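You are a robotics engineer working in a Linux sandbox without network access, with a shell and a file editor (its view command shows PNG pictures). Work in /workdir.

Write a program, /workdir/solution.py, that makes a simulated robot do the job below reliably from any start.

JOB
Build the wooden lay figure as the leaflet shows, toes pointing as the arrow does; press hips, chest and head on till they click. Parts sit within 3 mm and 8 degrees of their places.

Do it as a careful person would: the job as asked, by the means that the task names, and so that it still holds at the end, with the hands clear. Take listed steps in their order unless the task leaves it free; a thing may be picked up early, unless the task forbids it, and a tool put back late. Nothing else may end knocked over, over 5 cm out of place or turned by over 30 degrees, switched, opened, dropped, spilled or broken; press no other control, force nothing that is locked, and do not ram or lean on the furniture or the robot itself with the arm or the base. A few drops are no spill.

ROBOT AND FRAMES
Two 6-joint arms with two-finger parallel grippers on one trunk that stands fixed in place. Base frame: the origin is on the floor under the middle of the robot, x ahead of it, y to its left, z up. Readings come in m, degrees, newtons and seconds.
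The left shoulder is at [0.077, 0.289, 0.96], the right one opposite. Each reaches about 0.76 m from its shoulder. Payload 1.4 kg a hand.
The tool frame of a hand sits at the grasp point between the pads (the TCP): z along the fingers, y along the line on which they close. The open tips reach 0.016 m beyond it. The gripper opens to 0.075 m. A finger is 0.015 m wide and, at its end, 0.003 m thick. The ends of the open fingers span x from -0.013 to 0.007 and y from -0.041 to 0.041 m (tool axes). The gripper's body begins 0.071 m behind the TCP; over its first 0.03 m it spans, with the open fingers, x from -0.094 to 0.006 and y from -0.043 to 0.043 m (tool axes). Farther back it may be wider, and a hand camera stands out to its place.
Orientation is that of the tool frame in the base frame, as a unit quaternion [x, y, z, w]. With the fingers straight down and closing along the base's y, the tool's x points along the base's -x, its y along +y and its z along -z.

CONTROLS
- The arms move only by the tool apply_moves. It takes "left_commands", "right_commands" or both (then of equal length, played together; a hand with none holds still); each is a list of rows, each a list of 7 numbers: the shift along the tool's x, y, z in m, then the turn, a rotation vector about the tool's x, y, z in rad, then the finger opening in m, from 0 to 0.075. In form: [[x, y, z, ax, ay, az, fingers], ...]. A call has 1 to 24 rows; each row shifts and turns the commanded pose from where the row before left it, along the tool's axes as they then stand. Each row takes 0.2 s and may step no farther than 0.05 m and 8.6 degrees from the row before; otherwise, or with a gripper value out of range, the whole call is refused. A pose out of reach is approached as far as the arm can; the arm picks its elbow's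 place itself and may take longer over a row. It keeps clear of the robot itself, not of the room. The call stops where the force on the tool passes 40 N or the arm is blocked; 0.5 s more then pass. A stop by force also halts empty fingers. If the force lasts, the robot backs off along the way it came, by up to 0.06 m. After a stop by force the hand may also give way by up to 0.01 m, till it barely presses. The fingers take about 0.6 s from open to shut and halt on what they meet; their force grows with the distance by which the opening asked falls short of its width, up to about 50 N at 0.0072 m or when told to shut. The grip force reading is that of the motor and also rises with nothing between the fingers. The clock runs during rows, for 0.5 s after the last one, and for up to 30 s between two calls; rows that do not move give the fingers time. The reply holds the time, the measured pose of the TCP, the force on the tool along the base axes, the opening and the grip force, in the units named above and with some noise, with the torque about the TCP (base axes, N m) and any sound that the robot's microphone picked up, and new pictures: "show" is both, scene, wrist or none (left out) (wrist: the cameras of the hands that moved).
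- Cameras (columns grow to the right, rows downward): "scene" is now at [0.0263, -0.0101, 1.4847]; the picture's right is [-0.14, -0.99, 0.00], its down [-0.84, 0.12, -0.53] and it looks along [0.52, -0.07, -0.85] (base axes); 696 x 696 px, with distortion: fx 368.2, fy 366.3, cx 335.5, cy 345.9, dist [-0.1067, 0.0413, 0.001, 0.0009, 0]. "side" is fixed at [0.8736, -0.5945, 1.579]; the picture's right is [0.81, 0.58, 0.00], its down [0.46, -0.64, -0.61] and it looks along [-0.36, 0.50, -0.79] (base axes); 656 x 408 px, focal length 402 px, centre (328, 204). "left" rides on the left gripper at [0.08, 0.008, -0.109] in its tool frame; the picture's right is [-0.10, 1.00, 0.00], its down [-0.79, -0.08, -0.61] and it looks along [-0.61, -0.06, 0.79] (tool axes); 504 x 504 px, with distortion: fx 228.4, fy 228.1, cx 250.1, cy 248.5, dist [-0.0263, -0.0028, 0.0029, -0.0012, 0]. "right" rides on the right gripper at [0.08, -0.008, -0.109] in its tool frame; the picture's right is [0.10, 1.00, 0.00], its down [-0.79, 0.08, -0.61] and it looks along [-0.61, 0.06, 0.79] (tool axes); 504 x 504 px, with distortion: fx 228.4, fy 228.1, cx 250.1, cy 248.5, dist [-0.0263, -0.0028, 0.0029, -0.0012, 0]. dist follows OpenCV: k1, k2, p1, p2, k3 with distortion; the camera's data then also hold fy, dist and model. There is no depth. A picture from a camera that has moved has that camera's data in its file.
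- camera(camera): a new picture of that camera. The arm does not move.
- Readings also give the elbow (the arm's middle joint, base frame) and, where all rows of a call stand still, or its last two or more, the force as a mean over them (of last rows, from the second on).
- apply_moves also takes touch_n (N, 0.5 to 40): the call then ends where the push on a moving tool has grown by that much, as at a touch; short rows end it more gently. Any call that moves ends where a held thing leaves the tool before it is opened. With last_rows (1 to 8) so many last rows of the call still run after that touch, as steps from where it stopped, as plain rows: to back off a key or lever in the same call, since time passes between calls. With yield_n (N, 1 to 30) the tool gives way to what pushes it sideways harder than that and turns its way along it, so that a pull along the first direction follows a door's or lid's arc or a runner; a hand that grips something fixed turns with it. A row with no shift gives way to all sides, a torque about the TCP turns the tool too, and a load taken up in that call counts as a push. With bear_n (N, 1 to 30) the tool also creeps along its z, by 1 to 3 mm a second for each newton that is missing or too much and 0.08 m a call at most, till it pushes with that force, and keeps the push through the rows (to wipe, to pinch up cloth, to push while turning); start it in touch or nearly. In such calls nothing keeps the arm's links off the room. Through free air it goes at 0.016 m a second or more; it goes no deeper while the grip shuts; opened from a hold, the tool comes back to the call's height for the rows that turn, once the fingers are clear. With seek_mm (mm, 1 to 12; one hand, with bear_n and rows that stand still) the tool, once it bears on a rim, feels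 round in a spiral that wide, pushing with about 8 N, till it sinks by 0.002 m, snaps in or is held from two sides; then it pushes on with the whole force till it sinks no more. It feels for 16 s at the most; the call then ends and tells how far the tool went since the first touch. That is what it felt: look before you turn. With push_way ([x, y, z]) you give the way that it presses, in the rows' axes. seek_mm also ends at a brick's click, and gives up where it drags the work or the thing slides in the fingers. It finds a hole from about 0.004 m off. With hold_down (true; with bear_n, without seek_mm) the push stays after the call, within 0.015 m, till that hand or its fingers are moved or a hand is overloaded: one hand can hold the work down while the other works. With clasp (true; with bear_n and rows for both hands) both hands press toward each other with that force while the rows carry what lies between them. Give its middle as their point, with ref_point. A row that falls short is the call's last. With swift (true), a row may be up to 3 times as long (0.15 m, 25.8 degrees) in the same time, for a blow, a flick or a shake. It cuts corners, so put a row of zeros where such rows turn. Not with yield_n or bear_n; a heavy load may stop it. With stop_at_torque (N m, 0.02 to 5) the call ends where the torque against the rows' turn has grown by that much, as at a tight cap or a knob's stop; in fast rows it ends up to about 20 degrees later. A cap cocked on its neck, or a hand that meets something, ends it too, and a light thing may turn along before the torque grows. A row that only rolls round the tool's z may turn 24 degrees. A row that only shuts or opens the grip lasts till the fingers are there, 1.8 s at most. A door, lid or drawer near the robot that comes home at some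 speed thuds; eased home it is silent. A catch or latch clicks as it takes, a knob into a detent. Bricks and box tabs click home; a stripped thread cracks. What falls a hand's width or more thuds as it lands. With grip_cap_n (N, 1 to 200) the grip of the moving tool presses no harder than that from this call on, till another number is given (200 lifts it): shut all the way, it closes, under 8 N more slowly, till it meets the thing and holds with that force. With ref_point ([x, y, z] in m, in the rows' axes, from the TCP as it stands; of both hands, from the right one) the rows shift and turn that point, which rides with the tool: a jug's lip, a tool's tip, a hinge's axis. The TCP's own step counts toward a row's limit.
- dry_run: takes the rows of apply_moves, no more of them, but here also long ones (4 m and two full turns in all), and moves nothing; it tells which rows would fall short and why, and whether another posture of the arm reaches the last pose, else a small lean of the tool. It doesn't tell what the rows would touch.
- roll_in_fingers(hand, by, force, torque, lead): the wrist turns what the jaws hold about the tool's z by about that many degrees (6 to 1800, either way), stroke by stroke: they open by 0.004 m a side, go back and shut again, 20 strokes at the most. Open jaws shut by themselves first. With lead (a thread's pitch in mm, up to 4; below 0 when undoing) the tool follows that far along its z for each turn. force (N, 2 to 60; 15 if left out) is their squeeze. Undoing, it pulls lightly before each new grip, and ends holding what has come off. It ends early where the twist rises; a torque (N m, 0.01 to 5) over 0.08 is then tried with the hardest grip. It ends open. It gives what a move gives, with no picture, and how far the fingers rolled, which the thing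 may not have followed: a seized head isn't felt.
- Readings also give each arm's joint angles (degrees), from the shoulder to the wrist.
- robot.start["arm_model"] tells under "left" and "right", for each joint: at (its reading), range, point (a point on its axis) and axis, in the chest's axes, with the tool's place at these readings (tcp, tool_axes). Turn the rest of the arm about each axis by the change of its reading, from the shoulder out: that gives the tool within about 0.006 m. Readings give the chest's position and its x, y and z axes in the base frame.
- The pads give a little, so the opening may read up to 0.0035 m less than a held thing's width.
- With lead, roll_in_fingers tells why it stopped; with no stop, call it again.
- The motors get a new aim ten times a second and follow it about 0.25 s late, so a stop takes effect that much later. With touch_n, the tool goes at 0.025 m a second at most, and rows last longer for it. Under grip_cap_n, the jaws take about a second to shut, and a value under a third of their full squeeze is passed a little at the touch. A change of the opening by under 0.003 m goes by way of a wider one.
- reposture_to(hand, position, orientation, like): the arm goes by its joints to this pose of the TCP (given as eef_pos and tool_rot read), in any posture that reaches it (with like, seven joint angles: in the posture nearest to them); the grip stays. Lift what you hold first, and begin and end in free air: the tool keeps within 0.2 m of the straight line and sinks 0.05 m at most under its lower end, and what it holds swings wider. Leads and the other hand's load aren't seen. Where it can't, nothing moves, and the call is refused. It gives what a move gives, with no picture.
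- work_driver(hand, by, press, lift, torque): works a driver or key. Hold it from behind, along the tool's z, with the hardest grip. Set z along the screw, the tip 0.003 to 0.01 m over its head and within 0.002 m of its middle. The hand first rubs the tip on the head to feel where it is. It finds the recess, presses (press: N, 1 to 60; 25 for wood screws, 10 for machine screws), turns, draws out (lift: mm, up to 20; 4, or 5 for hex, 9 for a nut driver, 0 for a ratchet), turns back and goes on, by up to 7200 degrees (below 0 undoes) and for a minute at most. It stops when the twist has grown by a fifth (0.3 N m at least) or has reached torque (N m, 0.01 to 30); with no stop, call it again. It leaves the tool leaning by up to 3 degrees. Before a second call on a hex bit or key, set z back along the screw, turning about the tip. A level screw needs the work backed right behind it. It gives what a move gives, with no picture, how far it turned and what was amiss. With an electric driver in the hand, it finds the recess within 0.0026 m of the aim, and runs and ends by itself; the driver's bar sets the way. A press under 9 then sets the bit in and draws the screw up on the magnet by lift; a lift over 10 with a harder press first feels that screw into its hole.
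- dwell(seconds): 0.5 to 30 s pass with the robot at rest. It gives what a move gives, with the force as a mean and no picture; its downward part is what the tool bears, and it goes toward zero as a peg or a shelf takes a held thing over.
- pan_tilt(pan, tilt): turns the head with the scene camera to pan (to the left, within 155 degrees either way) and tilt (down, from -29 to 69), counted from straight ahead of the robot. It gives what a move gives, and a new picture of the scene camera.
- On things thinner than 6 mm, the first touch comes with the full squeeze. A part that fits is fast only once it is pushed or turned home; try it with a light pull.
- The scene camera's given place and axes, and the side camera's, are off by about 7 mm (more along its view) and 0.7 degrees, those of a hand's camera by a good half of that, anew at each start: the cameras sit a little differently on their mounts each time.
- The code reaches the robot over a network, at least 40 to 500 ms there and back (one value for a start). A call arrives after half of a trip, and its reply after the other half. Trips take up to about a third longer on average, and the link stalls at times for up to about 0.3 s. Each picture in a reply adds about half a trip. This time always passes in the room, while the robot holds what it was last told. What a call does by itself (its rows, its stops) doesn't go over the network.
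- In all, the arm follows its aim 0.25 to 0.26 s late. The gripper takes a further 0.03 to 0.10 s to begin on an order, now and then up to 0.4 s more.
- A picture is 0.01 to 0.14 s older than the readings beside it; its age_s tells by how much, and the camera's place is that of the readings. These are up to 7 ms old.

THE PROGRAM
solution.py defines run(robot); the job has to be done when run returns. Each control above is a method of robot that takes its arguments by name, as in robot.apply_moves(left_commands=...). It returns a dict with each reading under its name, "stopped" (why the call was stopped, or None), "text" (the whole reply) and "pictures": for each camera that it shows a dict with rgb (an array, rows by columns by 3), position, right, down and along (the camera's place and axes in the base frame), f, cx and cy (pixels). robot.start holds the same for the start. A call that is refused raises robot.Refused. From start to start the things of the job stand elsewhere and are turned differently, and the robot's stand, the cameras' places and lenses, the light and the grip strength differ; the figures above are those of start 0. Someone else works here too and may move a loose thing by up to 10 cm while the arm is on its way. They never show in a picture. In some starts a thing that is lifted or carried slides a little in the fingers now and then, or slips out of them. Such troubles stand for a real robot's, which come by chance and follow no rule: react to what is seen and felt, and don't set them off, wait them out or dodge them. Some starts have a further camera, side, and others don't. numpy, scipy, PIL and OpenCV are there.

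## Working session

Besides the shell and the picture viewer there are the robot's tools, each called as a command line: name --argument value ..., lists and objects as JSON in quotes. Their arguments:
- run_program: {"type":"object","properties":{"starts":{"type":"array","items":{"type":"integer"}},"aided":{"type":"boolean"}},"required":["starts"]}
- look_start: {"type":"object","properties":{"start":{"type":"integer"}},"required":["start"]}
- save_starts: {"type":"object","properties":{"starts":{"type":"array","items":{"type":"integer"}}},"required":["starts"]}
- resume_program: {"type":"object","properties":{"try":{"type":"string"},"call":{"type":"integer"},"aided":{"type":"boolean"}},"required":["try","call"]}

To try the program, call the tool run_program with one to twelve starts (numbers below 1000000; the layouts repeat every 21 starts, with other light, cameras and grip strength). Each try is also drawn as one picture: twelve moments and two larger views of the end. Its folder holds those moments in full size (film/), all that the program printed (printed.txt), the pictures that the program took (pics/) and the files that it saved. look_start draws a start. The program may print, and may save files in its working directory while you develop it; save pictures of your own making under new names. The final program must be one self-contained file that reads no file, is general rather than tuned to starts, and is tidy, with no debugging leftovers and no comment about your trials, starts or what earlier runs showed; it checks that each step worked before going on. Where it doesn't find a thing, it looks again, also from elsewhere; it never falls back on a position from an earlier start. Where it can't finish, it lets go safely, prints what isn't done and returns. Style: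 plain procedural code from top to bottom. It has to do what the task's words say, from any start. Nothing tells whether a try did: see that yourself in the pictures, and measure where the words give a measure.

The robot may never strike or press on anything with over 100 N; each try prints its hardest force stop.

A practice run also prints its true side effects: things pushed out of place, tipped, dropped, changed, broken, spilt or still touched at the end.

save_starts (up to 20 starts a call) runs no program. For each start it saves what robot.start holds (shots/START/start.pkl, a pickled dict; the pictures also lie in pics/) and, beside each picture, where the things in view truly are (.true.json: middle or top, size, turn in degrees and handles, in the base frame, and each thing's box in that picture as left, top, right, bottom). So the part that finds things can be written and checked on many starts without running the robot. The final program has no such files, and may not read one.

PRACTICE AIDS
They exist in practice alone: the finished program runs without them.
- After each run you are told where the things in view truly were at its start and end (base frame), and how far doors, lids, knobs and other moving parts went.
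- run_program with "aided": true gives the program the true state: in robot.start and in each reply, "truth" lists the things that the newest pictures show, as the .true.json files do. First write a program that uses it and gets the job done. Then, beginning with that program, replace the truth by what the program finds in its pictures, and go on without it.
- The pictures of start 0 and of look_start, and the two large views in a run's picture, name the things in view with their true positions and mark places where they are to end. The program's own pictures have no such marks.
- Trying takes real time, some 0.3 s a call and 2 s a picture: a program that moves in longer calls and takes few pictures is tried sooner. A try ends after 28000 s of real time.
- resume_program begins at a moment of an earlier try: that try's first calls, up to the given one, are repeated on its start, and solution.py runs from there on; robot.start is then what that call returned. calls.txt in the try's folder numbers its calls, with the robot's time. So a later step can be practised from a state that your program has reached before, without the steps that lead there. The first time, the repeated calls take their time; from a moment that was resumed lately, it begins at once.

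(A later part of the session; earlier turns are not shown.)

run_program --starts '[42,43,44,50,52,54,56,58,60,61,53,55]'

```text
start 42: the program ran to its end; ended at 2341 s after 967 calls; force stops 0; side effects: none; picture: runs/034_start42/film.png
truly, at the start (base frame, m): figure stand middle [0.558, 0.063, 0.82], turned 174.0 degrees; waist ball middle [0.474, -0.109, 0.746], turned 147.0 degrees; wooden foot middle [0.448, 0.022, 0.745], turned -137.0 degrees; wooden shin middle [0.455, 0.082, 0.763], turned 85.0 degrees; knee ball middle [0.453, -0.067, 0.746], turned 142.0 degrees; wooden thigh middle [0.462, 0.282, 0.766], turned -128.0 degrees; wooden upper arm middle [0.402, -0.265, 0.76], turned 102.0 degrees; wooden forearm middle [0.68, -0.273, 0.756], turned 101.0 degrees; wooden hand middle [0.734, -0.27, 0.753], turned -39.0 degrees; wooden foot middle [0.625, -0.253, 0.745], turned -4.0 degrees; wooden shin middle [0.697, -0.132, 0.763], turned 93.0 degrees; knee ball middle [0.388, -0.069, 0.746], turned 2.0 degrees; wooden thigh middle [0.468, 0.19, 0.766], turned 153.0 degrees; wooden upper arm middle [0.405, -0.353, 0.76], turned 118.0 degrees; wooden forearm middle [0.412, -0.099, 0.756], turned 77.0 degrees; wooden hand middle [0.754, -0.302, 0.753], turned 118.0 degrees
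truly, at the end (base frame, m): figure stand middle [0.43, 0.001, 0.82], turned 85.0 degrees; waist ball middle [0.43, 0.001, 0.926], turned 155.0 degrees; wooden foot middle [0.44, 0.017, 0.765], turned 84.0 degrees; wooden shin middle [0.432, 0.019, 0.796], turned 119.0 degrees; knee ball middle [0.432, 0.019, 0.828], turned -83.0 degrees; wooden thigh middle [0.432, 0.019, 0.862], turned -173.0 degrees; wooden upper arm middle [0.433, 0.048, 1.002], turned 117.0 degrees; wooden forearm middle [0.426, -0.064, 1.036], turned -175.0 degrees; wooden hand middle [0.425, -0.079, 1.064], turned 84.0 degrees; wooden foot middle [0.438, -0.018, 0.765], turned 87.0 degrees; wooden shin middle [0.429, -0.017, 0.796], turned 93.0 degrees; knee ball middle [0.429, -0.017, 0.828], turned -39.0 degrees; wooden thigh middle [0.428, -0.018, 0.862], turned 150.0 degrees; wooden upper arm middle [0.427, -0.046, 1.002], turned 176.0 degrees; wooden forearm middle [0.434, 0.066, 1.036], turned 112.0 degrees; wooden hand middle [0.435, 0.081, 1.064], turned 89.0 degrees
Setback: the fingers do not get to the foot
Setback: the forearm jams on its rod
The figure is built.

start 43: the program ran to its end; ended at 2253 s after 947 calls; force stops 0; side effects: lf knee0 on the floor; picture: runs/034_start43/film.png
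truly, at the start (base frame, m): figure stand middle [0.575, -0.018, 0.82], turned -118.0 degrees; waist ball middle [0.43, -0.415, 0.746], turned -123.0 degrees; wooden foot middle [0.364, 0.337, 0.745], turned 2.0 degrees; wooden shin middle [0.574, 0.261, 0.763], turned -66.0 degrees; knee ball middle [0.566, 0.458, 0.738], turned -22.0 degrees; wooden thigh middle [0.566, 0.326, 0.766], turned -45.0 degrees; wooden upper arm middle [0.548, 0.119, 0.76], turned -164.0 degrees; wooden forearm middle [0.549, -0.16, 0.756], turned -51.0 degrees; wooden hand middle [0.357, -0.266, 0.753], turned -50.0 degrees; wooden foot middle [0.474, 0.161, 0.745], turned 123.0 degrees; wooden shin middle [0.379, 0.281, 0.763], turned 111.0 degrees; knee ball middle [0.446, 0.052, 0.746], turned -21.0 degrees; wooden thigh middle [0.609, 0.177, 0.766], turned -75.0 degrees; wooden upper arm middle [0.724, -0.326, 0.76], turned 118.0 degrees; wooden forearm middle [0.35, -0.112, 0.756], turned 35.0 degrees; wooden hand middle [0.672, -0.486, 0.745], turned -120.0 degrees
truly, at the end (base frame, m): figure stand middle [0.416, 0.0, 0.82], turned -90.0 degrees; waist ball middle [0.417, 0.0, 0.926], turned -73.0 degrees; wooden foot middle [0.408, 0.018, 0.765], turned -89.0 degrees; wooden shin middle [0.417, 0.018, 0.796], turned -110.0 degrees; knee ball middle [0.405, -0.06, 0.008], turned -149.0 degrees; wooden thigh middle [0.416, 0.018, 0.862], turned -89.0 degrees; wooden upper arm middle [0.416, 0.047, 1.002], turned -137.0 degrees; wooden forearm middle [0.416, -0.065, 1.036], turned -46.0 degrees; wooden hand middle [0.416, -0.08, 1.064], turned 90.0 degrees; wooden foot middle [0.408, -0.018, 0.765], turned -94.0 degrees; wooden shin middle [0.417, -0.018, 0.796], turned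 88.0 degrees; knee ball middle [0.416, 0.018, 0.828], turned 4.0 degrees; wooden thigh middle [0.416, -0.019, 0.848], turned -134.0 degrees; wooden upper arm middle [0.416, -0.047, 1.002], turned 144.0 degrees; wooden forearm middle [0.417, 0.065, 1.036], turned 90.0 degrees; wooden hand middle [0.417, 0.08, 1.064], turned -89.0 degrees
Setback: the fingers do not get to the knee
Setback: the knee jams on its rod
Setback: the upper arm jams on its rod
Not done: thigh: may not sit right

start 44: the program ran to its end; ended at 2544 s after 969 calls; force stops 1, the hardest at 40 N; side effects: none; picture: runs/034_start44/film.png
truly, at the start (base frame, m): figure stand middle [0.514, 0.059, 0.82], turned 91.0 degrees; waist ball middle [0.436, -0.445, 0.746], turned -164.0 degrees; wooden foot middle [0.394, 0.12, 0.745], turned -19.0 degrees; wooden shin middle [0.56, -0.12, 0.763], turned 167.0 degrees; knee ball middle [0.647, 0.019, 0.746], turned -37.0 degrees; wooden thigh middle [0.451, 0.374, 0.766], turned -96.0 degrees; wooden upper arm middle [0.42, 0.041, 0.76], turned -8.0 degrees; wooden forearm middle [0.424, -0.232, 0.756], turned 115.0 degrees; wooden hand middle [0.49, -0.268, 0.753], turned -87.0 degrees; wooden foot middle [0.562, 0.405, 0.738], turned 52.0 degrees; wooden shin middle [0.369, -0.087, 0.763], turned -92.0 degrees; knee ball middle [0.633, 0.186, 0.746], turned -139.0 degrees; wooden thigh middle [0.5, 0.346, 0.766], turned -166.0 degrees; wooden upper arm middle [0.549, -0.359, 0.76], turned 122.0 degrees; wooden forearm middle [0.592, -0.389, 0.756], turned -147.0 degrees; wooden hand middle [0.508, -0.348, 0.753], turned -103.0 degrees
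truly, at the end (base frame, m): figure stand middle [0.431, 0.011, 0.82], turned 90.0 degrees; waist ball middle [0.431, 0.012, 0.926], turned -106.0 degrees; wooden foot middle [0.44, 0.029, 0.765], turned 90.0 degrees; wooden shin middle [0.431, -0.007, 0.796], turned -171.0 degrees; knee ball middle [0.43, -0.007, 0.828], turned -36.0 degrees; wooden thigh middle [0.431, -0.007, 0.862], turned -171.0 degrees; wooden upper arm middle [0.431, 0.058, 1.002], turned 42.0 degrees; wooden forearm middle [0.431, 0.076, 1.036], turned 167.0 degrees; wooden hand middle [0.431, 0.092, 1.064], turned -89.0 degrees; wooden foot middle [0.44, -0.008, 0.765], turned 88.0 degrees; wooden shin middle [0.431, 0.029, 0.796], turned -70.0 degrees; knee ball middle [0.431, 0.029, 0.828], turned -160.0 degrees; wooden thigh middle [0.43, 0.029, 0.862], turned 156.0 degrees; wooden upper arm middle [0.431, -0.036, 1.002], turned 109.0 degrees; wooden forearm middle [0.431, -0.054, 1.036], turned -136.0 degrees; wooden hand middle [0.432, -0.069, 1.064], turned -93.0 degrees
Setback: stopped in row 10 (right hand): the force on the tool passed its limit at 40 N (the readings are from after the stop); the commanded pose is now the measured one
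Setback: the forearm jams on its rod
Setback: the hand jams on its rod
The figure is built.

start 50: the program ran to its end; ended at 2379 s after 999 calls; force stops 0; side effects: none; picture: runs/034_start50/film.png
truly, at the start (base frame, m): figure stand middle [0.656, 0.095, 0.82], turned -93.0 degrees; waist ball middle [0.636, -0.192, 0.746], turned 34.0 degrees; wooden foot middle [0.531, 0.348, 0.745], turned -23.0 degrees; wooden shin middle [0.487, 0.243, 0.763], turned 8.0 degrees; knee ball middle [0.415, 0.261, 0.746], turned -138.0 degrees; wooden thigh middle [0.447, 0.326, 0.766], turned 45.0 degrees; wooden upper arm middle [0.701, -0.25, 0.76], turned -118.0 degrees; wooden forearm middle [0.759, -0.118, 0.756], turned -89.0 degrees; wooden hand middle [0.558, -0.41, 0.753], turned 120.0 degrees; wooden foot middle [0.544, -0.045, 0.745], turned 132.0 degrees; wooden shin middle [0.423, -0.113, 0.763], turned 135.0 degrees; knee ball middle [0.48, 0.032, 0.746], turned 2.0 degrees; wooden thigh middle [0.49, -0.008, 0.766], turned -72.0 degrees; wooden upper arm middle [0.463, -0.507, 0.751], turned 180.0 degrees; wooden forearm middle [0.687, -0.2, 0.756], turned 130.0 degrees; wooden hand middle [0.511, -0.419, 0.753], turned 152.0 degrees
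truly, at the end (base frame, m): figure stand middle [0.464, 0.013, 0.82], turned -92.0 degrees; waist ball middle [0.464, 0.012, 0.926], turned 50.0 degrees; wooden foot middle [0.456, 0.031, 0.765], turned -93.0 degrees; wooden shin middle [0.465, 0.03, 0.796], turned -57.0 degrees; knee ball middle [0.464, 0.031, 0.828], turned 139.0 degrees; wooden thigh middle [0.465, 0.03, 0.862], turned -26.0 degrees; wooden upper arm middle [0.465, 0.06, 1.002], turned -88.0 degrees; wooden forearm middle [0.466, 0.078, 1.036], turned -5.0 degrees; wooden hand middle [0.461, -0.068, 1.064], turned -93.0 degrees; wooden foot middle [0.454, -0.005, 0.765], turned -91.0 degrees; wooden shin middle [0.463, -0.006, 0.796], turned 177.0 degrees; knee ball middle [0.463, -0.006, 0.828], turned 68.0 degrees; wooden thigh middle [0.463, -0.005, 0.862], turned -47.0 degrees; wooden upper arm middle [0.462, -0.035, 1.002], turned -38.0 degrees; wooden forearm middle [0.462, -0.053, 1.036], turned 142.0 degrees; wooden hand middle [0.466, 0.093, 1.064], turned -85.0 degrees
Setback: the foot jams on its rod
Setback: the fingers do not get to the knee
Setback: the fingers do not get to the knee
Setback: the knee jams on its rod
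Setback: the thigh jams on its rod
Setback: the upper arm jams on its rod
The figure is built.

start 52: the program ran to its end; ended at 2419 s after 959 calls; force stops 0; side effects: none; picture: runs/034_start52/film.png
truly, at the start (base frame, m): figure stand middle [0.419, -0.057, 0.82], turned -133.0 degrees; waist ball middle [0.407, -0.51, 0.74], turned 68.0 degrees; wooden foot middle [0.579, -0.049, 0.745], turned -50.0 degrees; wooden shin middle [0.611, -0.114, 0.763], turned -31.0 degrees; knee ball middle [0.497, 0.119, 0.746], turned 149.0 degrees; wooden thigh middle [0.439, 0.199, 0.766], turned -127.0 degrees; wooden upper arm middle [0.502, 0.068, 0.76], turned -170.0 degrees; wooden forearm middle [0.497, -0.344, 0.756], turned -162.0 degrees; wooden hand middle [0.63, -0.212, 0.753], turned -144.0 degrees; wooden foot middle [0.555, 0.027, 0.745], turned -163.0 degrees; wooden shin middle [0.618, 0.212, 0.763], turned -95.0 degrees; knee ball middle [0.506, 0.325, 0.746], turned 180.0 degrees; wooden thigh middle [0.542, 0.194, 0.766], turned 162.0 degrees; wooden upper arm middle [0.627, -0.176, 0.76], turned 119.0 degrees; wooden forearm middle [0.381, -0.46, 0.756], turned -3.0 degrees; wooden hand middle [0.476, -0.507, 0.745], turned -153.0 degrees
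truly, at the end (base frame, m): figure stand middle [0.413, -0.002, 0.82], turned -90.0 degrees; waist ball middle [0.413, -0.002, 0.926], turned 68.0 degrees; wooden foot middle [0.404, -0.02, 0.765], turned -90.0 degrees; wooden shin middle [0.413, -0.02, 0.796], turned 0.0 degrees; knee ball middle [0.413, -0.021, 0.828], turned 172.0 degrees; wooden thigh middle [0.412, -0.02, 0.862], turned -138.0 degrees; wooden upper arm middle [0.412, 0.045, 1.002], turned -153.0 degrees; wooden forearm middle [0.414, -0.067, 1.036], turned -164.0 degrees; wooden hand middle [0.415, -0.082, 1.064], turned -90.0 degrees; wooden foot middle [0.403, 0.016, 0.765], turned -88.0 degrees; wooden shin middle [0.412, 0.015, 0.796], turned -95.0 degrees; knee ball middle [0.413, 0.016, 0.828], turned 106.0 degrees; wooden thigh middle [0.413, 0.015, 0.862], turned 132.0 degrees; wooden upper arm middle [0.414, -0.049, 1.002], turned 92.0 degrees; wooden forearm middle [0.411, 0.063, 1.036], turned 86.0 degrees; wooden hand middle [0.411, 0.078, 1.064], turned -81.0 degrees
Setback: the foot jams on its rod
Setback: the fingers do not get to the knee
Setback: the fingers do not get to the waist
Setback: the waist is held too awkwardly
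Setback: the forearm jams on its rod
The figure is built.

start 54: the program ran to its end; ended at 1721 s after 763 calls; force stops 0; side effects: none; picture: runs/034_start54/film.png
truly, at the start (base frame, m): figure stand middle [0.407, 0.089, 0.82], turned 41.0 degrees; waist ball middle [0.542, -0.007, 0.746], turned -73.0 degrees; wooden foot middle [0.515, 0.369, 0.745], turned -157.0 degrees; wooden shin middle [0.43, 0.459, 0.763], turned 109.0 degrees; knee ball middle [0.529, 0.156, 0.746], turned 20.0 degrees; wooden thigh middle [0.497, 0.245, 0.766], turned -83.0 degrees; wooden upper arm middle [0.547, 0.069, 0.76], turned 103.0 degrees; wooden forearm middle [0.399, -0.371, 0.736], turned -2.0 degrees; wooden hand middle [0.679, -0.171, 0.753], turned 49.0 degrees; wooden foot middle [0.41, 0.369, 0.745], turned 29.0 degrees; wooden shin middle [0.33, 0.463, 0.763], turned -179.0 degrees; knee ball middle [0.372, 0.297, 0.746], turned -7.0 degrees; wooden thigh middle [0.46, 0.359, 0.766], turned 144.0 degrees; wooden upper arm middle [0.415, -0.243, 0.76], turned 75.0 degrees; wooden forearm middle [0.435, -0.377, 0.747], turned 164.0 degrees; wooden hand middle [0.521, -0.299, 0.753], turned -55.0 degrees
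truly, at the end (base frame, m): figure stand middle [0.401, 0.005, 0.82], turned 90.0 degrees; waist ball middle [0.401, 0.005, 0.926], turned -71.0 degrees; wooden foot middle [0.41, 0.024, 0.765], turned 94.0 degrees; wooden shin middle [0.401, 0.023, 0.796], turned 20.0 degrees; knee ball middle [0.4, 0.023, 0.828], turned -27.0 degrees; wooden thigh middle [0.401, 0.023, 0.862], turned -126.0 degrees; wooden upper arm middle [0.4, 0.052, 1.002], turned 134.0 degrees; wooden forearm middle [0.4, 0.07, 1.036], turned 47.0 degrees; wooden hand middle [0.399, 0.086, 1.064], turned 91.0 degrees; wooden foot middle [0.41, -0.012, 0.765], turned 91.0 degrees; wooden shin middle [0.401, -0.013, 0.796], turned -143.0 degrees; knee ball middle [0.401, -0.012, 0.828], turned -52.0 degrees; wooden thigh middle [0.402, -0.013, 0.862], turned 69.0 degrees; wooden upper arm middle [0.402, -0.042, 1.002], turned 94.0 degrees; wooden forearm middle [0.402, -0.06, 1.036], turned 170.0 degrees; wooden hand middle [0.403, -0.075, 1.064], turned 90.0 degrees
Setback: the foot jams on its rod
Setback: the forearm is held too awkwardly
The figure is built.

start 56: the program ran to its end; ended at 2022 s after 891 calls; force stops 0; side effects: none; picture: runs/034_start56/film.png
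truly, at the start (base frame, m): figure stand middle [0.509, -0.048, 0.82], turned 74.0 degrees; waist ball middle [0.574, -0.458, 0.741], turned 144.0 degrees; wooden foot middle [0.458, 0.065, 0.745], turned 124.0 degrees; wooden shin middle [0.525, 0.291, 0.763], turned 143.0 degrees; knee ball middle [0.309, -0.042, 0.746], turned -16.0 degrees; wooden thigh middle [0.595, 0.077, 0.766], turned -63.0 degrees; wooden upper arm middle [0.457, -0.459, 0.751], turned 8.0 degrees; wooden forearm middle [0.317, -0.175, 0.756], turned -63.0 degrees; wooden hand middle [0.594, -0.413, 0.753], turned 102.0 degrees; wooden foot middle [0.329, 0.138, 0.745], turned 46.0 degrees; wooden shin middle [0.357, 0.062, 0.763], turned 75.0 degrees; knee ball middle [0.553, 0.233, 0.746], turned 79.0 degrees; wooden thigh middle [0.556, 0.153, 0.766], turned -168.0 degrees; wooden upper arm middle [0.599, -0.154, 0.76], turned 53.0 degrees; wooden forearm middle [0.518, -0.379, 0.756], turned 104.0 degrees; wooden hand middle [0.54, -0.174, 0.753], turned -81.0 degrees
truly, at the end (base frame, m): figure stand middle [0.418, -0.007, 0.82], turned 90.0 degrees; waist ball middle [0.418, -0.007, 0.926], turned -97.0 degrees; wooden foot middle [0.427, -0.026, 0.765], turned 90.0 degrees; wooden shin middle [0.418, 0.01, 0.796], turned 116.0 degrees; knee ball middle [0.418, -0.025, 0.828], turned -96.0 degrees; wooden thigh middle [0.418, -0.025, 0.862], turned -81.0 degrees; wooden upper arm middle [0.416, 0.04, 1.002], turned 99.0 degrees; wooden forearm middle [0.415, 0.058, 1.036], turned 1.0 degrees; wooden hand middle [0.415, 0.073, 1.064], turned 99.0 degrees; wooden foot middle [0.427, 0.01, 0.765], turned 90.0 degrees; wooden shin middle [0.418, -0.025, 0.796], turned 55.0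 degrees; knee ball middle [0.418, 0.011, 0.828], turned 15.0 degrees; wooden thigh middle [0.418, 0.01, 0.862], turned 157.0 degrees; wooden upper arm middle [0.42, -0.054, 1.002], turned 53.0 degrees; wooden forearm middle [0.421, -0.072, 1.036], turned 101.0 degrees; wooden hand middle [0.421, -0.088, 1.064], turned -88.0 degrees
Setback: the foot jams on its rod
Setback: the knee jams on its rod
Setback: the waist is held too awkwardly
Setback: the forearm jams on its rod
The figure is built.

start 58: the program ran to its end; ended at 2351 s after 961 calls; force stops 0; side effects: none; picture: runs/034_start58/film.png
truly, at the start (base frame, m): figure stand middle [0.443, 0.004, 0.82], turned -34.0 degrees; waist ball middle [0.504, -0.155, 0.746], turned -30.0 degrees; wooden foot middle [0.198, 0.12, 0.745], turned 152.0 degrees; wooden shin middle [0.473, 0.2, 0.763], turned 28.0 degrees; knee ball middle [0.527, 0.125, 0.746], turned 30.0 degrees; wooden thigh middle [0.224, 0.074, 0.766], turned -70.0 degrees; wooden upper arm middle [0.622, -0.195, 0.76], turned -114.0 degrees; wooden forearm middle [0.545, -0.036, 0.756], turned 71.0 degrees; wooden hand middle [0.49, -0.196, 0.753], turned 163.0 degrees; wooden foot middle [0.378, 0.095, 0.745], turned 98.0 degrees; wooden shin middle [0.389, 0.21, 0.763], turned 44.0 degrees; knee ball middle [0.572, 0.14, 0.746], turned -157.0 degrees; wooden thigh middle [0.301, 0.025, 0.766], turned 126.0 degrees; wooden upper arm middle [0.77, -0.111, 0.76], turned -57.0 degrees; wooden forearm middle [0.631, -0.274, 0.756], turned -39.0 degrees; wooden hand middle [0.566, -0.156, 0.753], turned 101.0 degrees
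truly, at the end (base frame, m): figure stand middle [0.415, 0.01, 0.82], turned -94.0 degrees; waist ball middle [0.415, 0.01, 0.926], turned -22.0 degrees; wooden foot middle [0.405, -0.008, 0.765], turned -92.0 degrees; wooden shin middle [0.416, 0.028, 0.796], turned -29.0 degrees; knee ball middle [0.413, -0.008, 0.828], turned 1.0 degrees; wooden thigh middle [0.416, 0.028, 0.862], turned 150.0 degrees; wooden upper arm middle [0.412, -0.037, 1.002], turned -137.0 degrees; wooden forearm middle [0.545, -0.036, 0.756], turned 71.0 degrees; wooden hand middle [0.491, -0.196, 0.753], turned 163.0 degrees; wooden foot middle [0.407, 0.029, 0.765], turned -96.0 degrees; wooden shin middle [0.414, -0.008, 0.796], turned 21.0 degrees; knee ball middle [0.416, 0.028, 0.828], turned 157.0 degrees; wooden thigh middle [0.414, -0.008, 0.862], turned 107.0 degrees; wooden upper arm middle [0.798, -0.088, 0.746], turned -20.0 degrees; wooden forearm middle [0.631, -0.274, 0.756], turned -39.0 degrees; wooden hand middle [0.566, -0.156, 0.753], turned 101.0 degrees
Setback: the fingers do not get to the foot
Setback: the foot is held too awkwardly
Setback: the fingers did not shut on the foot
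Setback: the foot jams on its rod
Setback: the thigh is not where it should be
Setback: the upper arm jams on its rod
Setback: the fingers did not shut on the upper arm
Setback: no grip takes the upper arm to its place
Setback: no grip takes the upper arm to its place
Setback: no grip takes the upper arm to its place
Setback: no grip takes the upper arm to its place
Setback: no grip takes the upper arm to its place
Setback: no grip takes the upper arm to its place
Setback: no grip takes the upper arm to its place
Not done: upper arm: not on; forearm: not on; forearm: not on; hand: not on; hand: not on

start 60: the program ran to its end; ended at 2166 s after 911 calls; force stops 0; side effects: none; picture: runs/034_start60/film.png
truly, at the start (base frame, m): figure stand middle [0.55, 0.104, 0.82], turned 147.0 degrees; waist ball middle [0.48, -0.398, 0.746], turned -31.0 degrees; wooden foot middle [0.409, 0.108, 0.745], turned 179.0 degrees; wooden shin middle [0.351, -0.061, 0.763], turned -148.0 degrees; knee ball middle [0.476, 0.398, 0.746], turned 22.0 degrees; wooden thigh middle [0.533, 0.424, 0.766], turned 56.0 degrees; wooden upper arm middle [0.531, -0.284, 0.76], turned -147.0 degrees; wooden forearm middle [0.361, 0.008, 0.756], turned -104.0 degrees; wooden hand middle [0.64, -0.299, 0.753], turned -81.0 degrees; wooden foot middle [0.625, -0.098, 0.745], turned -45.0 degrees; wooden shin middle [0.413, 0.028, 0.763], turned 154.0 degrees; knee ball middle [0.416, 0.211, 0.746], turned -77.0 degrees; wooden thigh middle [0.393, 0.299, 0.766], turned 158.0 degrees; wooden upper arm middle [0.359, -0.153, 0.76], turned -101.0 degrees; wooden forearm middle [0.396, -0.219, 0.756], turned 72.0 degrees; wooden hand middle [0.512, -0.066, 0.753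], turned 12.0 degrees
truly, at the end (base frame, m): figure stand middle [0.434, 0.005, 0.82], turned 90.0 degrees; waist ball middle [0.434, 0.006, 0.926], turned 113.0 degrees; wooden foot middle [0.443, 0.024, 0.765], turned 91.0 degrees; wooden shin middle [0.434, 0.024, 0.796], turned -139.0 degrees; knee ball middle [0.434, 0.024, 0.828], turned -74.0 degrees; wooden thigh middle [0.434, 0.023, 0.862], turned -6.0 degrees; wooden upper arm middle [0.434, -0.042, 1.002], turned -140.0 degrees; wooden forearm middle [0.433, 0.07, 1.036], turned -67.0 degrees; wooden hand middle [0.432, 0.086, 1.064], turned -88.0 degrees; wooden foot middle [0.443, -0.013, 0.765], turned 91.0 degrees; wooden shin middle [0.434, -0.012, 0.796], turned 114.0 degrees; knee ball middle [0.434, -0.013, 0.828], turned -113.0 degrees; wooden thigh middle [0.433, -0.012, 0.862], turned 82.0 degrees; wooden upper arm middle [0.433, 0.052, 1.002], turned -2.0 degrees; wooden forearm middle [0.435, -0.06, 1.036], turned 79.0 degrees; wooden hand middle [0.435, -0.075, 1.064], turned 91.0 degrees
Setback: the upper arm jams on its rod
The figure is built.

start 61: the program ran to its end; ended at 2584 s after 1146 calls; force stops 0; side effects: none; picture: runs/034_start61/film.png
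truly, at the start (base frame, m): figure stand middle [0.581, -0.057, 0.82], turned 175.0 degrees; waist ball middle [0.735, -0.102, 0.746], turned 132.0 degrees; wooden foot middle [0.675, 0.13, 0.745], turned -175.0 degrees; wooden shin middle [0.406, -0.035, 0.763], turned -158.0 degrees; knee ball middle [0.439, 0.053, 0.746], turned -26.0 degrees; wooden thigh middle [0.488, 0.366, 0.766], turned -7.0 degrees; wooden upper arm middle [0.467, -0.381, 0.76], turned 131.0 degrees; wooden forearm middle [0.577, -0.397, 0.756], turned 110.0 degrees; wooden hand middle [0.496, -0.201, 0.753], turned -34.0 degrees; wooden foot middle [0.622, 0.132, 0.745], turned -127.0 degrees; wooden shin middle [0.514, 0.258, 0.763], turned 80.0 degrees; knee ball middle [0.676, 0.212, 0.746], turned -74.0 degrees; wooden thigh middle [0.44, 0.155, 0.766], turned 1.0 degrees; wooden upper arm middle [0.421, -0.139, 0.76], turned 122.0 degrees; wooden forearm middle [0.438, -0.203, 0.756], turned -77.0 degrees; wooden hand middle [0.553, -0.35, 0.753], turned 33.0 degrees
truly, at the end (base frame, m): figure stand middle [0.459, -0.005, 0.82], turned -87.0 degrees; waist ball middle [0.459, -0.005, 0.926], turned 172.0 degrees; wooden foot middle [0.45, 0.013, 0.765], turned -88.0 degrees; wooden shin middle [0.46, -0.023, 0.796], turned -155.0 degrees; knee ball middle [0.458, 0.012, 0.828], turned 9.0 degrees; wooden thigh middle [0.459, 0.013, 0.862], turned -65.0 degrees; wooden upper arm middle [0.461, -0.052, 1.002], turned -174.0 degrees; wooden forearm middle [0.462, -0.07, 1.036], turned 132.0 degrees; wooden hand middle [0.457, 0.076, 1.064], turned -79.0 degrees; wooden foot middle [0.452, -0.023, 0.765], turned -87.0 degrees; wooden shin middle [0.458, 0.013, 0.796],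 turned 27.0 degrees; knee ball middle [0.461, -0.023, 0.828], turned -66.0 degrees; wooden thigh middle [0.46, -0.023, 0.862], turned -10.0 degrees; wooden upper arm middle [0.458, 0.042, 1.002], turned 134.0 degrees; wooden forearm middle [0.457, 0.06, 1.036], turned -40.0 degrees; wooden hand middle [0.463, -0.085, 1.064], turned 93.0 degrees
Setback: the waist did not find its rod
The figure is built.

start 53: the program ran to its end; ended at 1931 s after 779 calls; force stops 0; side effects: none; picture: runs/034_start53/film.png
truly, at the start (base frame, m): figure stand middle [0.575, -0.12, 0.82], turned -180.0 degrees; waist ball middle [0.607, -0.582, 0.737], turned -65.0 degrees; wooden foot middle [0.381, 0.269, 0.745], turned 55.0 degrees; wooden shin middle [0.4, -0.178, 0.763], turned 178.0 degrees; knee ball middle [0.446, -0.073, 0.746], turned -123.0 degrees; wooden thigh middle [0.563, 0.18, 0.766], turned 20.0 degrees; wooden upper arm middle [0.593, -0.335, 0.76], turned 143.0 degrees; wooden forearm middle [0.444, -0.158, 0.756], turned 4.0 degrees; wooden hand middle [0.458, -0.363, 0.753], turned 96.0 degrees; wooden foot middle [0.674, -0.215, 0.745], turned -10.0 degrees; wooden shin middle [0.453, -0.119, 0.763], turned 152.0 degrees; knee ball middle [0.625, 0.124, 0.746], turned -36.0 degrees; wooden thigh middle [0.404, 0.084, 0.766], turned -72.0 degrees; wooden upper arm middle [0.615, -0.494, 0.76], turned -15.0 degrees; wooden forearm middle [0.366, -0.514, 0.756], turned -3.0 degrees; wooden hand middle [0.368, -0.378, 0.753], turned -104.0 degrees
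truly, at the end (base frame, m): figure stand middle [0.421, -0.016, 0.82], turned -90.0 degrees; waist ball middle [0.421, -0.016, 0.926], turned 8.0 degrees; wooden foot middle [0.412, 0.002, 0.765], turned -91.0 degrees; wooden shin middle [0.421, 0.002, 0.796], turned -138.0 degrees; knee ball middle [0.421, -0.034, 0.828], turned -128.0 degrees; wooden thigh middle [0.421, 0.002, 0.862], turned -14.0 degrees; wooden upper arm middle [0.42, 0.031, 1.002], turned 171.0 degrees; wooden forearm middle [0.42, 0.049, 1.036], turned 3.0 degrees; wooden hand middle [0.419, 0.065, 1.064], turned 91.0 degrees; wooden foot middle [0.412, -0.034, 0.765], turned -91.0 degrees; wooden shin middle [0.421, -0.034, 0.796], turned 143.0 degrees; knee ball middle [0.421, 0.002, 0.828], turned -52.0 degrees; wooden thigh middle [0.421, -0.034, 0.862], turned -68.0 degrees; wooden upper arm middle [0.421, -0.063, 1.002], turned 4.0 degrees; wooden forearm middle [0.422, -0.081, 1.036], turned 38.0 degrees; wooden hand middle [0.422, -0.096, 1.064], turned 90.0 degrees
The figure is built.

start 55: the program ran to its end; ended at 1948 s after 850 calls; force stops 0; side effects: none; picture: runs/034_start55/film.png
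truly, at the start (base frame, m): figure stand middle [0.424, -0.026, 0.82], turned -85.0 degrees; waist ball middle [0.449, -0.315, 0.746], turned -1.0 degrees; wooden foot middle [0.408, 0.294, 0.745], turned -54.0 degrees; wooden shin middle [0.546, 0.263, 0.763], turned 7.0 degrees; knee ball middle [0.513, 0.382, 0.746], turned -61.0 degrees; wooden thigh middle [0.559, 0.335, 0.766], turned -136.0 degrees; wooden upper arm middle [0.427, 0.152, 0.76], turned 140.0 degrees; wooden forearm middle [0.646, -0.417, 0.756], turned -78.0 degrees; wooden hand middle [0.539, -0.2, 0.753], turned 19.0 degrees; wooden foot middle [0.476, 0.155, 0.745], turned 138.0 degrees; wooden shin middle [0.556, 0.18, 0.763], turned -73.0 degrees; knee ball middle [0.658, 0.186, 0.746], turned 55.0 degrees; wooden thigh middle [0.605, 0.256, 0.766], turned 24.0 degrees; wooden upper arm middle [0.588, -0.39, 0.76], turned 105.0 degrees; wooden forearm middle [0.428, -0.39, 0.756], turned -116.0 degrees; wooden hand middle [0.655, -0.386, 0.753], turned -25.0 degrees
truly, at the end (base frame, m): figure stand middle [0.429, 0.003, 0.82], turned -89.0 degrees; waist ball middle [0.429, 0.003, 0.926], turned 58.0 degrees; wooden foot middle [0.42, -0.016, 0.765], turned -88.0 degrees; wooden shin middle [0.429, -0.015, 0.796], turned 41.0 degrees; knee ball middle [0.428, 0.021, 0.828], turned -147.0 degrees; wooden thigh middle [0.429, -0.015, 0.862], turned 167.0 degrees; wooden upper arm middle [0.428, 0.05, 1.002], turned 122.0 degrees; wooden forearm middle [0.428, 0.068, 1.036], turned -50.0 degrees; wooden hand middle [0.43, -0.077, 1.064], turned 91.0 degrees; wooden foot middle [0.419, 0.021, 0.765], turned -90.0 degrees; wooden shin middle [0.428, 0.021, 0.796], turned -88.0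 degrees; knee ball middle [0.429, -0.015, 0.828], turned -54.0 degrees; wooden thigh middle [0.428, 0.021, 0.862], turned -22.0 degrees; wooden upper arm middle [0.43, -0.044, 1.002], turned 148.0 degrees; wooden forearm middle [0.43, -0.062, 1.036], turned -49.0 degrees; wooden hand middle [0.428, 0.084, 1.064], turned -87.0 degrees
Setback: the knee is not where it should be
Setback: the stand is not where it should be
Setback: the fingers do not get to the knee
Setback: the forearm jams on its rod
The figure is built.
```

```bash
cd /workdir && cat src/80_act.py
```

```text
# ---------------------------------------------------------------------------------------------------- handling

ON_TABLE, IN_FINGERS = spread([.7, .7, 0], [0, 0, .7]), spread([.3, .15, .3], [.4, .8, .4])
WEIGHTS, GRIP_FORCES = {'stand': 5.5}, {'stand': 200, 'hips': 25, 'chest': 25, 'head': 20}
LIGHT_GRIP, SOFT_GRIP = 10, 2
ELBOW_ROOM = .15
PRESS_FORCES = {'hips': 9, 'chest': 9, 'head': 16}
PRESS_SPOTS = {'hips': ((.013, .030), (WIDEST, .004)), 'chest': ((.013, .0533), (.036, .051)), 'head': ((0, .046),)}
HOPS = [(0, 0), (0, 0), (1.8, 0), (-1.8, 0)], [(0, 0), (0, 1.6), (0, -1.6), (3, 0), (-3, 0)]


def on_rod(thing):
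    """How much a mounted thing may shift and turn between two looks."""
    return spread([.1, .1, 1], [.2, .2, 2 * (thing.shape.ways > 0)])


def grasp_of(thing):
    """The pose of the tool that holds a thing, in the thing's frame."""
    return inverse(pose(thing)) @ pose(thing.parent)


def grip(thing, move, force, *doubts):
    """Closes the fingers on a thing, looking at it twice on the way."""
    hand = move.hand
    thing.failures.append((hand, pose(thing) @ move.hold))
    travel(hand, solve(hand, back(pose(thing) @ move.hold, move.approach)), move.opening)
    if abs(world.grip[hand] - move.opening) > MM:
        set_fingers(hand, move.opening)
    confirm(look(hand), *doubts)
    for distance in .025, .012:
        glide(hand, back(pose(thing) @ move.hold, distance), learn=.8, pace=1.3)
    refit(look(hand), *doubts)
    for _ in range(4):
        miss = glide(hand, pose(thing) @ move.hold, learn=.7)
        trace('  miss', miss * 1e3)
        if norm(miss * [.5, 1, .7]) < 1.2 * MM:
            break
    if norm(miss) > .004:
        world.sag[hand] = USUAL_SAG
        raise Setback(f'the fingers do not get to the {thing.kind}')
    set_fingers(hand, move.width + .003)
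    set_fingers(hand, 0, grip_cap_n=force)
    if not max(move.width - .006, .0015) < world.opening[hand] < move.width + .004:
        thing.doubted = thing.state == 'loose'
        raise Setback(f'the fingers did not shut on the {thing.kind}')
    miss = shift((inverse(pose(hand)) @ pose(thing) @ move.hold)[:3, 3] * [1, 0, 1])
    anchor(thing, 'held', hand, pose(hand) @ miss @ inverse(move.hold), spread([1, .6, 1], 3), PADS[0])
    thing.move = move


def pick(thing, move):
    hand = move.hand
    go_home(OTHER[hand])
    grip(thing, move, GRIP_FORCES.get(thing.kind, LIGHT_GRIP), (thing, ON_TABLE))
    world.push[hand] = UP * WEIGHTS.get(thing.kind, 0)
    glide(hand, shift(UP * .03) @ pose(hand), pace=1.5)
    refit(look(hand), (thing, IN_FINGERS))
    thing.failures.pop()


def put_down(thing, rest):
    hand, turns, move = thing.parent, alike(thing.shape), thing.move
    costs = pick_costs(hand, thing, rest, turns @ grasp_of(thing), move)
    if not np.isfinite(costs.min()):
        raise Setback(f'the {thing.kind} is held too awkwardly')
    goal = rest @ turns[costs.argmin()]
    travel(hand, solve(hand, shift(UP * .03) @ goal @ grasp_of(thing)))
    refit(look(hand), (thing, IN_FINGERS))
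    glide(hand, shift(UP * .007) @ goal @ grasp_of(thing), learn=.9)
    world.push[hand] = np.zeros(3)
    glide(hand, shift(UP * -.002) @ goal @ grasp_of(thing))
    set_fingers(hand, move.opening)
    set_loose(thing, settled(thing.shape, shift((pose(thing) - goal)[:3, 3] * [1, 1, 0]) @ rest), 2, 4)
    glide(hand, back(pose(hand), move.approach), pace=2)
    confirm(look(hand), (thing, ON_TABLE))


def set_aside(thing):
    """Puts a held thing down on a free spot: upright if the hand can, else lying, else just as it is held."""
    shape, grasp = thing.shape, grasp_of(thing)
    as_held = laid_down(shape, aimed(np.array([-.5, .5]), np.full(2, 25 * DEG)) @ inverse(grasp))
    for orientations in rest_poses(shape), as_held, shift(UP * .012) @ as_held:
        rests = free_rests(thing, 6, orientations)
        costs = [pick_costs(thing.parent, thing, rest, alike(shape) @ grasp, thing.move).min() + rest_cost(rest) for rest in rests]
        if np.isfinite(min(costs, default=np.inf)):
            return put_down(thing, rests[np.argmin(costs)])
    raise Setback(f'there is no place to put the {thing.kind} down')


def move_aside(thing, place, tight=False):
    """Takes a loose thing to a free spot away from a place. Returns whether there was a way to."""
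    thing.removals += 1
    move = plan_shift(thing, [rest for rest in free_rests(thing, 6) if norm(rest[:2, 3] - place[:2]) > ELBOW_ROOM], tight)
    if np.isfinite(move.cost):
        pick(thing, move)
        put_down(thing, move.rest)
    return np.isfinite(move.cost)


def make_room(thing):
    """For a thing that no grip takes to its place: moves it or a neighbour elsewhere, if need be in a tight grip."""
    place = pose(thing)[:3, 3]
    gaps = [(norm(pose(t)[:3, 3] - place), t.at, t) for t in world.things[1:] if t.state == 'loose']
    near = [t for gap, _, t in sorted(gaps) if gap < ELBOW_ROOM and t.removals < 8]
    crowded = any(np.isfinite(pick_costs(hand, thing, pose(thing), grip.holds, grip, near)).any()
                  for grip in grips_of(thing) for hand in HANDS)
    if not any(move_aside(t, place, tight) for tight in (False, True) for t in near if tight or crowded):
        raise Setback(f'no grip takes the {thing.kind} to its place')


# ---------------------------------------------------------------------------------------------------- threading

def tool_at(thing, step, height):
    """The tool pose that holds the thing this far above its seat."""
    return pose(step) @ shift(0, 0, height) @ thing.turned @ grasp_of(thing)


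def mouth(thing, step):
    """Where the mouth of the held thing's bore is, counted from its seat."""
    return (inverse(pose(step)) @ pose(thing) @ inverse(thing.turned))[:3, 3]


def staleness(hand, target, directions):
    """A cost for looking at a target from about the same side as now."""
    return 5 * np.exp(-(norm(directions - unit(target - apply(pose(hand), LENS[hand]))) / .35) ** 2)


def watch(thing, step, way, afresh):
    """Sets the free hand where its camera sees the rod's tip from the side, clear of the other arm's way;
    afresh: from another side than now."""
    hand, watcher = thing.parent, OTHER[thing.parent]
    tip, row = pose(step) @ shift(0, 0, step.length), pose(world.stand)[:3, X]
    F = true_frames(hand, solve(hand, tool_at(thing, step, step.length)))
    across = unit(np.cross(tip[:3, Z], tip[:3, 3] - apply(F[-1], LENS[hand])))

    def preference(directions, distances):
        in_line, stale = np.exp(-(directions @ np.cross(UP, row) / .3) ** 4), staleness(watcher, tip[:3, 3], directions)
        return 12 * distances - 6 * abs(directions @ across) + 2 * abs(directions[:, Z] + .3) + 5 * in_line + afresh * stale
    spheres = np.vstack([room_spheres(), arm_at(hand, way, thing.move.width)])
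    screens = [(F[-1], piece) for piece in hand_pieces(hand, thing.move.width)] + [(F[i], piece) for i, piece in ARM_PIECES]
    travel(watcher, viewpoint(watcher, apply(tip, grid([0], [0], [-.011, -.003])), preference, spheres, screens), WIDEST)


def lower(thing, step, height, stride):
    """Leads the thing down its rod to this height, stride by stride. Returns whether it followed."""
    start = mouth(thing, step)[Z]
    for goal in np.linspace(start, height, int((start - height) / stride) + 2)[1:] if start > height + MM else ():
        glide(thing.parent, tool_at(thing, step, goal))
        trace('  lower', np.r_[goal, mouth(thing, step)] * 1e3, world.reply[thing.parent + '_contact_force'])
        if mouth(thing, step)[Z] > goal + max(.003, .3 * stride):
            return False
    return True


def lift_off(thing, step):
    """Lifts the held thing along its rod till it is clear of the tip."""
    rise = max(step.length + HOVER - mouth(thing, step)[Z], 0)
    glide(thing.parent, shift(pose(step)[:3, Z] * rise) @ pose(thing.parent), pace=.7)
    set_fingers(thing.parent, 0, grip_cap_n=GRIP_FORCES.get(thing.kind, LIGHT_GRIP))


def enter(thing, step, hop):
    """Brings the bore over the rod, or by hop beside where the rod seems to be, and down. Returns whether it went on.
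    At the arm rods the grip is soft, so that the part gives way before the hips are levered off."""
    hand, tip = thing.parent, step.length
    thing.turned[:2, 3] += hop[:2]
    confirm(look(*HANDS), (thing, IN_FINGERS), *figure_doubts())
    for height in .017, .009:
        glide(hand, tool_at(thing, step, tip + height), learn=.8)
    if step.parent.kind == 'chest' and step.slides:
        set_fingers(hand, 0, grip_cap_n=SOFT_GRIP)
    confirm(look(*HANDS), (thing, IN_FINGERS), *figure_doubts())
    for _ in range(4):
        glide(hand, tool_at(thing, step, tip + .0035), learn=.6)
        trace('  aim', mouth(thing, step) * 1e3 - [0, 0, tip * 1e3], hop * 1e3)
        if norm(mouth(thing, step)[:2]) < .8 * MM:
            break
    if norm(mouth(thing, step)[:2]) < .002:
        lower(thing, step, max(tip - .009, .002), .006)
        confirm(look(*HANDS), (thing, IN_FINGERS), *figure_doubts())
        where = mouth(thing, step)
        trace('mouth', where * 1e3 - [0, 0, tip * 1e3])
        if where[Z] < tip - (.0025 if step.press else .004) and norm((where + hop / 2)[:2]) < .0015 + norm(hop) / 2:
            return True
    lift_off(thing, step)
    thing.turned[:2, 3] -= hop[:2]
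    return False


def push_on(thing, step):
    """Pushes a tight-fitting part far enough on to stand by itself."""
    for force in 1.5, 3, 4.5:
        if mouth(thing, step)[Z] > .003:
            glide(thing.parent, tool_at(thing, step, mouth(thing, step)[Z] - MM), push=-UP * force)
            trace('  push', force, mouth(thing, step) * 1e3)
    relax(thing.parent)


def snap_seats():
    """The filled seats whose parts have to click."""
    return [step for step in world.steps if step.press and step.thing]


def open_joints():
    """How many of them are not fast, going by the sounds heard."""
    return len(snap_seats()) - world.sounds.count('snap') + world.sounds.count('pop')


def likeliest_open():
    """The seat whose joint needs a press, if any: after a pop the hips, which are the weakest; else the newest."""
    if open_joints() <= 0:
        for step in snap_seats():
            step.presses = 2
    elif world.sounds.count('pop') > world.pops:
        snap_seats()[0].presses = -1
    world.pops = world.sounds.count('pop')
    return min(snap_seats(), key=lambda step: step.presses) if open_joints() > 0 else None


def figure_doubts():
    """How much the figure may have moved between two looks; a trunk with an open joint can sway."""
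    sway = spread([.1, .1, .3], [2, .5, .5]) if open_joints() > 0 else spread(.02, .05)
    return [(world.stand, ON_TABLE)] + [(s.thing, sway) for s in snap_seats()]


def bear_down(hand, touch, most_force, most_depth, sounds):
    """Pushes down from a pose, harder and harder, till there are more sounds. The figure gives way sideways,
    so the tool is steered back over it before the force is raised."""
    force, aside = 0, np.zeros(3)
    for _ in range(2 * most_force + 6):
        depth = max((touch - pose(hand))[Z, 3], 0)
        if len(world.sounds) > sounds or depth > most_depth or force > most_force:
            break
        glide(hand, shift(aside - UP * (depth + MM / 2)) @ touch, push=-UP * force)
        drift = (pose(hand) - touch)[:3, 3] * [1, 1, 0]
        trace('press', force, (pose(hand) - touch)[:3, 3] * 1e3, aside * 1e3, world.reply[hand + '_contact_force'])
        aside -= .6 * drift
        force += norm(drift) < .0025
    relax(hand)


def press(step):
    """Presses a part down till its joint clicks: with the fingertips astride its pin or neck or, where they
    have no room, with its sides between the fingers, which then also set it upright."""
    kind, spheres, thing = step.kind, room_spheres() - SNUG, step.thing
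    azimuth, tilt = grid(np.array(range(0, 360, 15) if kind == 'head' else (90, 270)) * DEG, np.arange(10, 86, 5) * DEG).T
    for opening, top in PRESS_SPOTS[kind]:
        clamps = opening == WIDEST
        tools = shift(UP * top) @ aimed(azimuth, tilt) @ shift(-FINGERTIP[0] * [1, 0, 1 - clamps / 2])
        stations = [back(pose(thing) @ shift(UP * .004) @ tools, z) for z in (0, .02, .04)]
        costs = np.array([worst_costs(h, stations, opening, spheres) + 6 * tilt ** 2 + shunned(thing, h, tools)
                          + 3 * norm((pose(h) - stations[2])[:, :3, 3]) for h in HANDS])
        if np.isfinite(costs.min()):
            break
    else:
        raise Setback(f'no hand can press on the {kind}')
    i, k = np.unravel_index(costs.argmin(), costs.shape)
    hand, tool = HANDS[i], tools[k]
    trace('press with', hand, np.array([opening, azimuth[k] / DEG, tilt[k] / DEG, costs.min()]))
    step.presses += 1
    go_home(OTHER[hand])
    travel(hand, solve(hand, stations[2][k]), opening)
    set_fingers(hand, opening)
    for distance in .015, 0:
        confirm(look(hand), *figure_doubts())
        glide(hand, back(pose(thing) @ shift(UP * .004) @ tool, distance), learn=.8)
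    sounds, height, touch = len(world.sounds), max(seat_error(step)[0], 0), pose(thing) @ tool
    if clamps:
        touch = pose(step) @ shift(UP * height) @ inverse(pose(thing)) @ pose(hand)
        set_fingers(hand, 0, grip_cap_n=15)
    bear_down(hand, touch, PRESS_FORCES[kind], .005 + height, sounds)
    set_fingers(hand, opening) if clamps else glide(hand, shift(UP * .005) @ touch)
    glide(hand, back(pose(hand), .04), pace=1.5)
    if 'snap' in world.sounds[sounds:]:
        anchor(thing, 'mounted', step, pose(step), spread(.2, .5))
        step.presses = 2
    else:
        thing.failures.append((hand, touch))
    refit(look(hand), *figure_doubts())


def release(thing, step):
    """Lets go of a thing that is on its rod and draws the hand back."""
    hand, height = thing.parent, max(mouth(thing, step)[Z], 0) * (thing.kind == 'head')
    set_fingers(hand, thing.move.width + SPARE / 2)
    mount(thing, step, height)
    loosen(world.stand, spread([3, 3, 0], [0, 0, 3]) * (step.parent is world.stand))
    glide(hand, back(pose(hand), .04), pace=1.5)


def seat(thing, step, height):
    """Takes a thing that is on its rod down to this height, lets go and sees whether it sits right."""
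    if step.press:
        push_on(thing, step)
    elif not lower(thing, step, height, .008 if step.slides else .025):
        relax(thing.parent)
        raise Setback(f'the {thing.kind} jams on its rod')
    release(thing, step)
    views = look(*HANDS)
    step.good = not refit(views, (thing, on_rod(thing)), *figure_doubts()) and support(thing, views)[0] > 14 \
        and sits_right(step) and thing.kind != 'hand'


def seat_error(step):
    """How far a mounted thing sits above its seat, and how far it is turned on it."""
    T = inverse(pose(step)) @ pose(step.thing)
    return T[Z, 3], heading(T[:2, X]) * (step.thing.shape.ways > 0)


def sits_right(step):
    """Once the trunk is on, a part is let be unless it is near the limit, as a new grip may shake the figure apart."""
    height, turned = seat_error(step)
    trace('seated', step.kind, np.array([height * 1e3, turned / DEG]))
    return step.press or abs(height) < 2.5 * MM and abs(turned) < (6.5 if snap_seats() else 4) * DEG


def thread(thing, step):
    hand, turns = thing.parent, alike(thing.shape)
    costs, drops = thread_costs(hand, thing, step, turns @ grasp_of(thing), thing.move.width)
    if not np.isfinite(costs.min()):
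        raise Setback(f'the {thing.kind} is held too awkwardly')
    thing.turned, drop = turns[costs.argmin()], drops[costs.argmin()]
    last = tool_at(thing, step, drop)
    way = solve(hand, np.array([tool_at(thing, step, step.length + HOVER), last, last @ shift(0, 0, -.04)]))
    step.failures.append((hand, last))
    travel(hand, way[0])
    side = unit((thing.turned @ grasp_of(thing))[:3, Y] * [1, 1, 0])
    for hops in HOPS:
        watch(thing, step, way, hops is not HOPS[0])
        thing.step = step
        if any(enter(thing, step, (np.cross(side, UP) * ahead + side * aside) * MM) for ahead, aside in hops):
            seat(thing, step, drop)
            step.failures.pop()
            return
    raise Setback(f'the {thing.kind} did not find its rod')


def inspect(step):
    """Looks closely at a mounted thing, with one camera from the side and one from as far along its rod as may be.
    A hand, whose turn is hard to see, is then looked at from two other sides as well."""
    thing, axis = step.thing, pose(step)[:3, Z]
    probes, hiders = apply(pose(thing), thing.shape.middle)[None], present_spheres([thing])
    near = 'left' if axis[Y] + probes[0, Y] > 0 else 'right'

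    def preference(directions, distances):
        return 25 * distances + 5 * abs(np.arccos(-directions @ axis) - angle) + again * staleness(hand, probes[0], directions)
    go_home(*HANDS)
    for again in range(1 + (thing.kind == 'hand')):
        for hand, angle in (near, 0 if thing.shape.ways else 1.3), (OTHER[near], 1.3):
            spheres = np.vstack([room_spheres(), arm_at(OTHER[hand], true_joints(OTHER[hand]), WIDEST)])
            travel(hand, viewpoint(hand, probes, preference, spheres, hiders=hiders[hiders[:, 3] > .004]), WIDEST)
        for misfit in refit(look(*HANDS), (thing, on_rod(thing) * (.5 if again else 2)), (world.stand, ON_TABLE)):
            thing.doubted = misfit is thing and not step.press
            raise Setback(f'the {misfit.kind} is not where it should be')
    step.good = sits_right(step)


def mend(step):
    """Grips a mounted thing once more, to turn it straight or to press it home."""
    thing, moves = step.thing, []
    spheres = np.vstack([room_spheres([thing]), moved(pose(thing), thing.shape.spheres) - SNUG]) - SNUG
    for hand, g in [(hand, g) for g in grips_of(thing) for hand in HANDS]:
        holds, g.opening = g.holds.reshape(-1, 4, 4), g.width + SPARE * .6
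        now = pose(thing) @ holds
        cost = worst_costs(hand, [now, pose(step) @ holds, back(now, APPROACH / 2), back(now, APPROACH)], g.opening, spheres)
        cost += shunned(thing, hand, holds) + np.tile(g.cost, len(g.holds)) + MAKESHIFT_COST * g.makeshift + crossing(hand, step)
        moves.append(new_move(cost.min(), hand, g, holds[cost.argmin()]))
    best = cheapest(moves)
    if not np.isfinite(best.cost):
        raise Setback(f'the mounted {thing.kind} cannot be gripped')
    go_home(OTHER[best.hand])
    grip(thing, best, SOFT_GRIP, *figure_doubts())
    thing.turned, thing.step = np.eye(4), step
    thing.turned = shift(mouth(thing, step) * [1, 1, 0])
    glide(best.hand, tool_at(thing, step, mouth(thing, step)[Z]), pace=.6)
    seat(thing, step, 0)


def withdraw(hand):
    """Takes a hand clear of what it was working on. A part that is well on its rod is left there."""
    thing = held(hand)
    if thing and thing.step:
        step, where = thing.step, mouth(thing, thing.step)
        if norm(where[:2]) < .002 and where[Z] < step.length - min(ENGAGED, step.length / 2):
            release(thing, step)
        else:
            lift_off(thing, step)
            thing.step = None
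    elif not thing:
        if not world.grip[hand]:
            set_fingers(hand, world.opening[hand] + .015)
        q = solve(hand, np.array([pose(hand), back(pose(hand), .04)]))
        now, then = clearance(hand, q, world.opening[hand], room_spheres()) if np.isfinite(strain(hand, q[1])) else (1, 1)
        if now < min(then, TRAVEL_GAP / 2):
            glide(hand, back(pose(hand), .04), pace=1.5)
```

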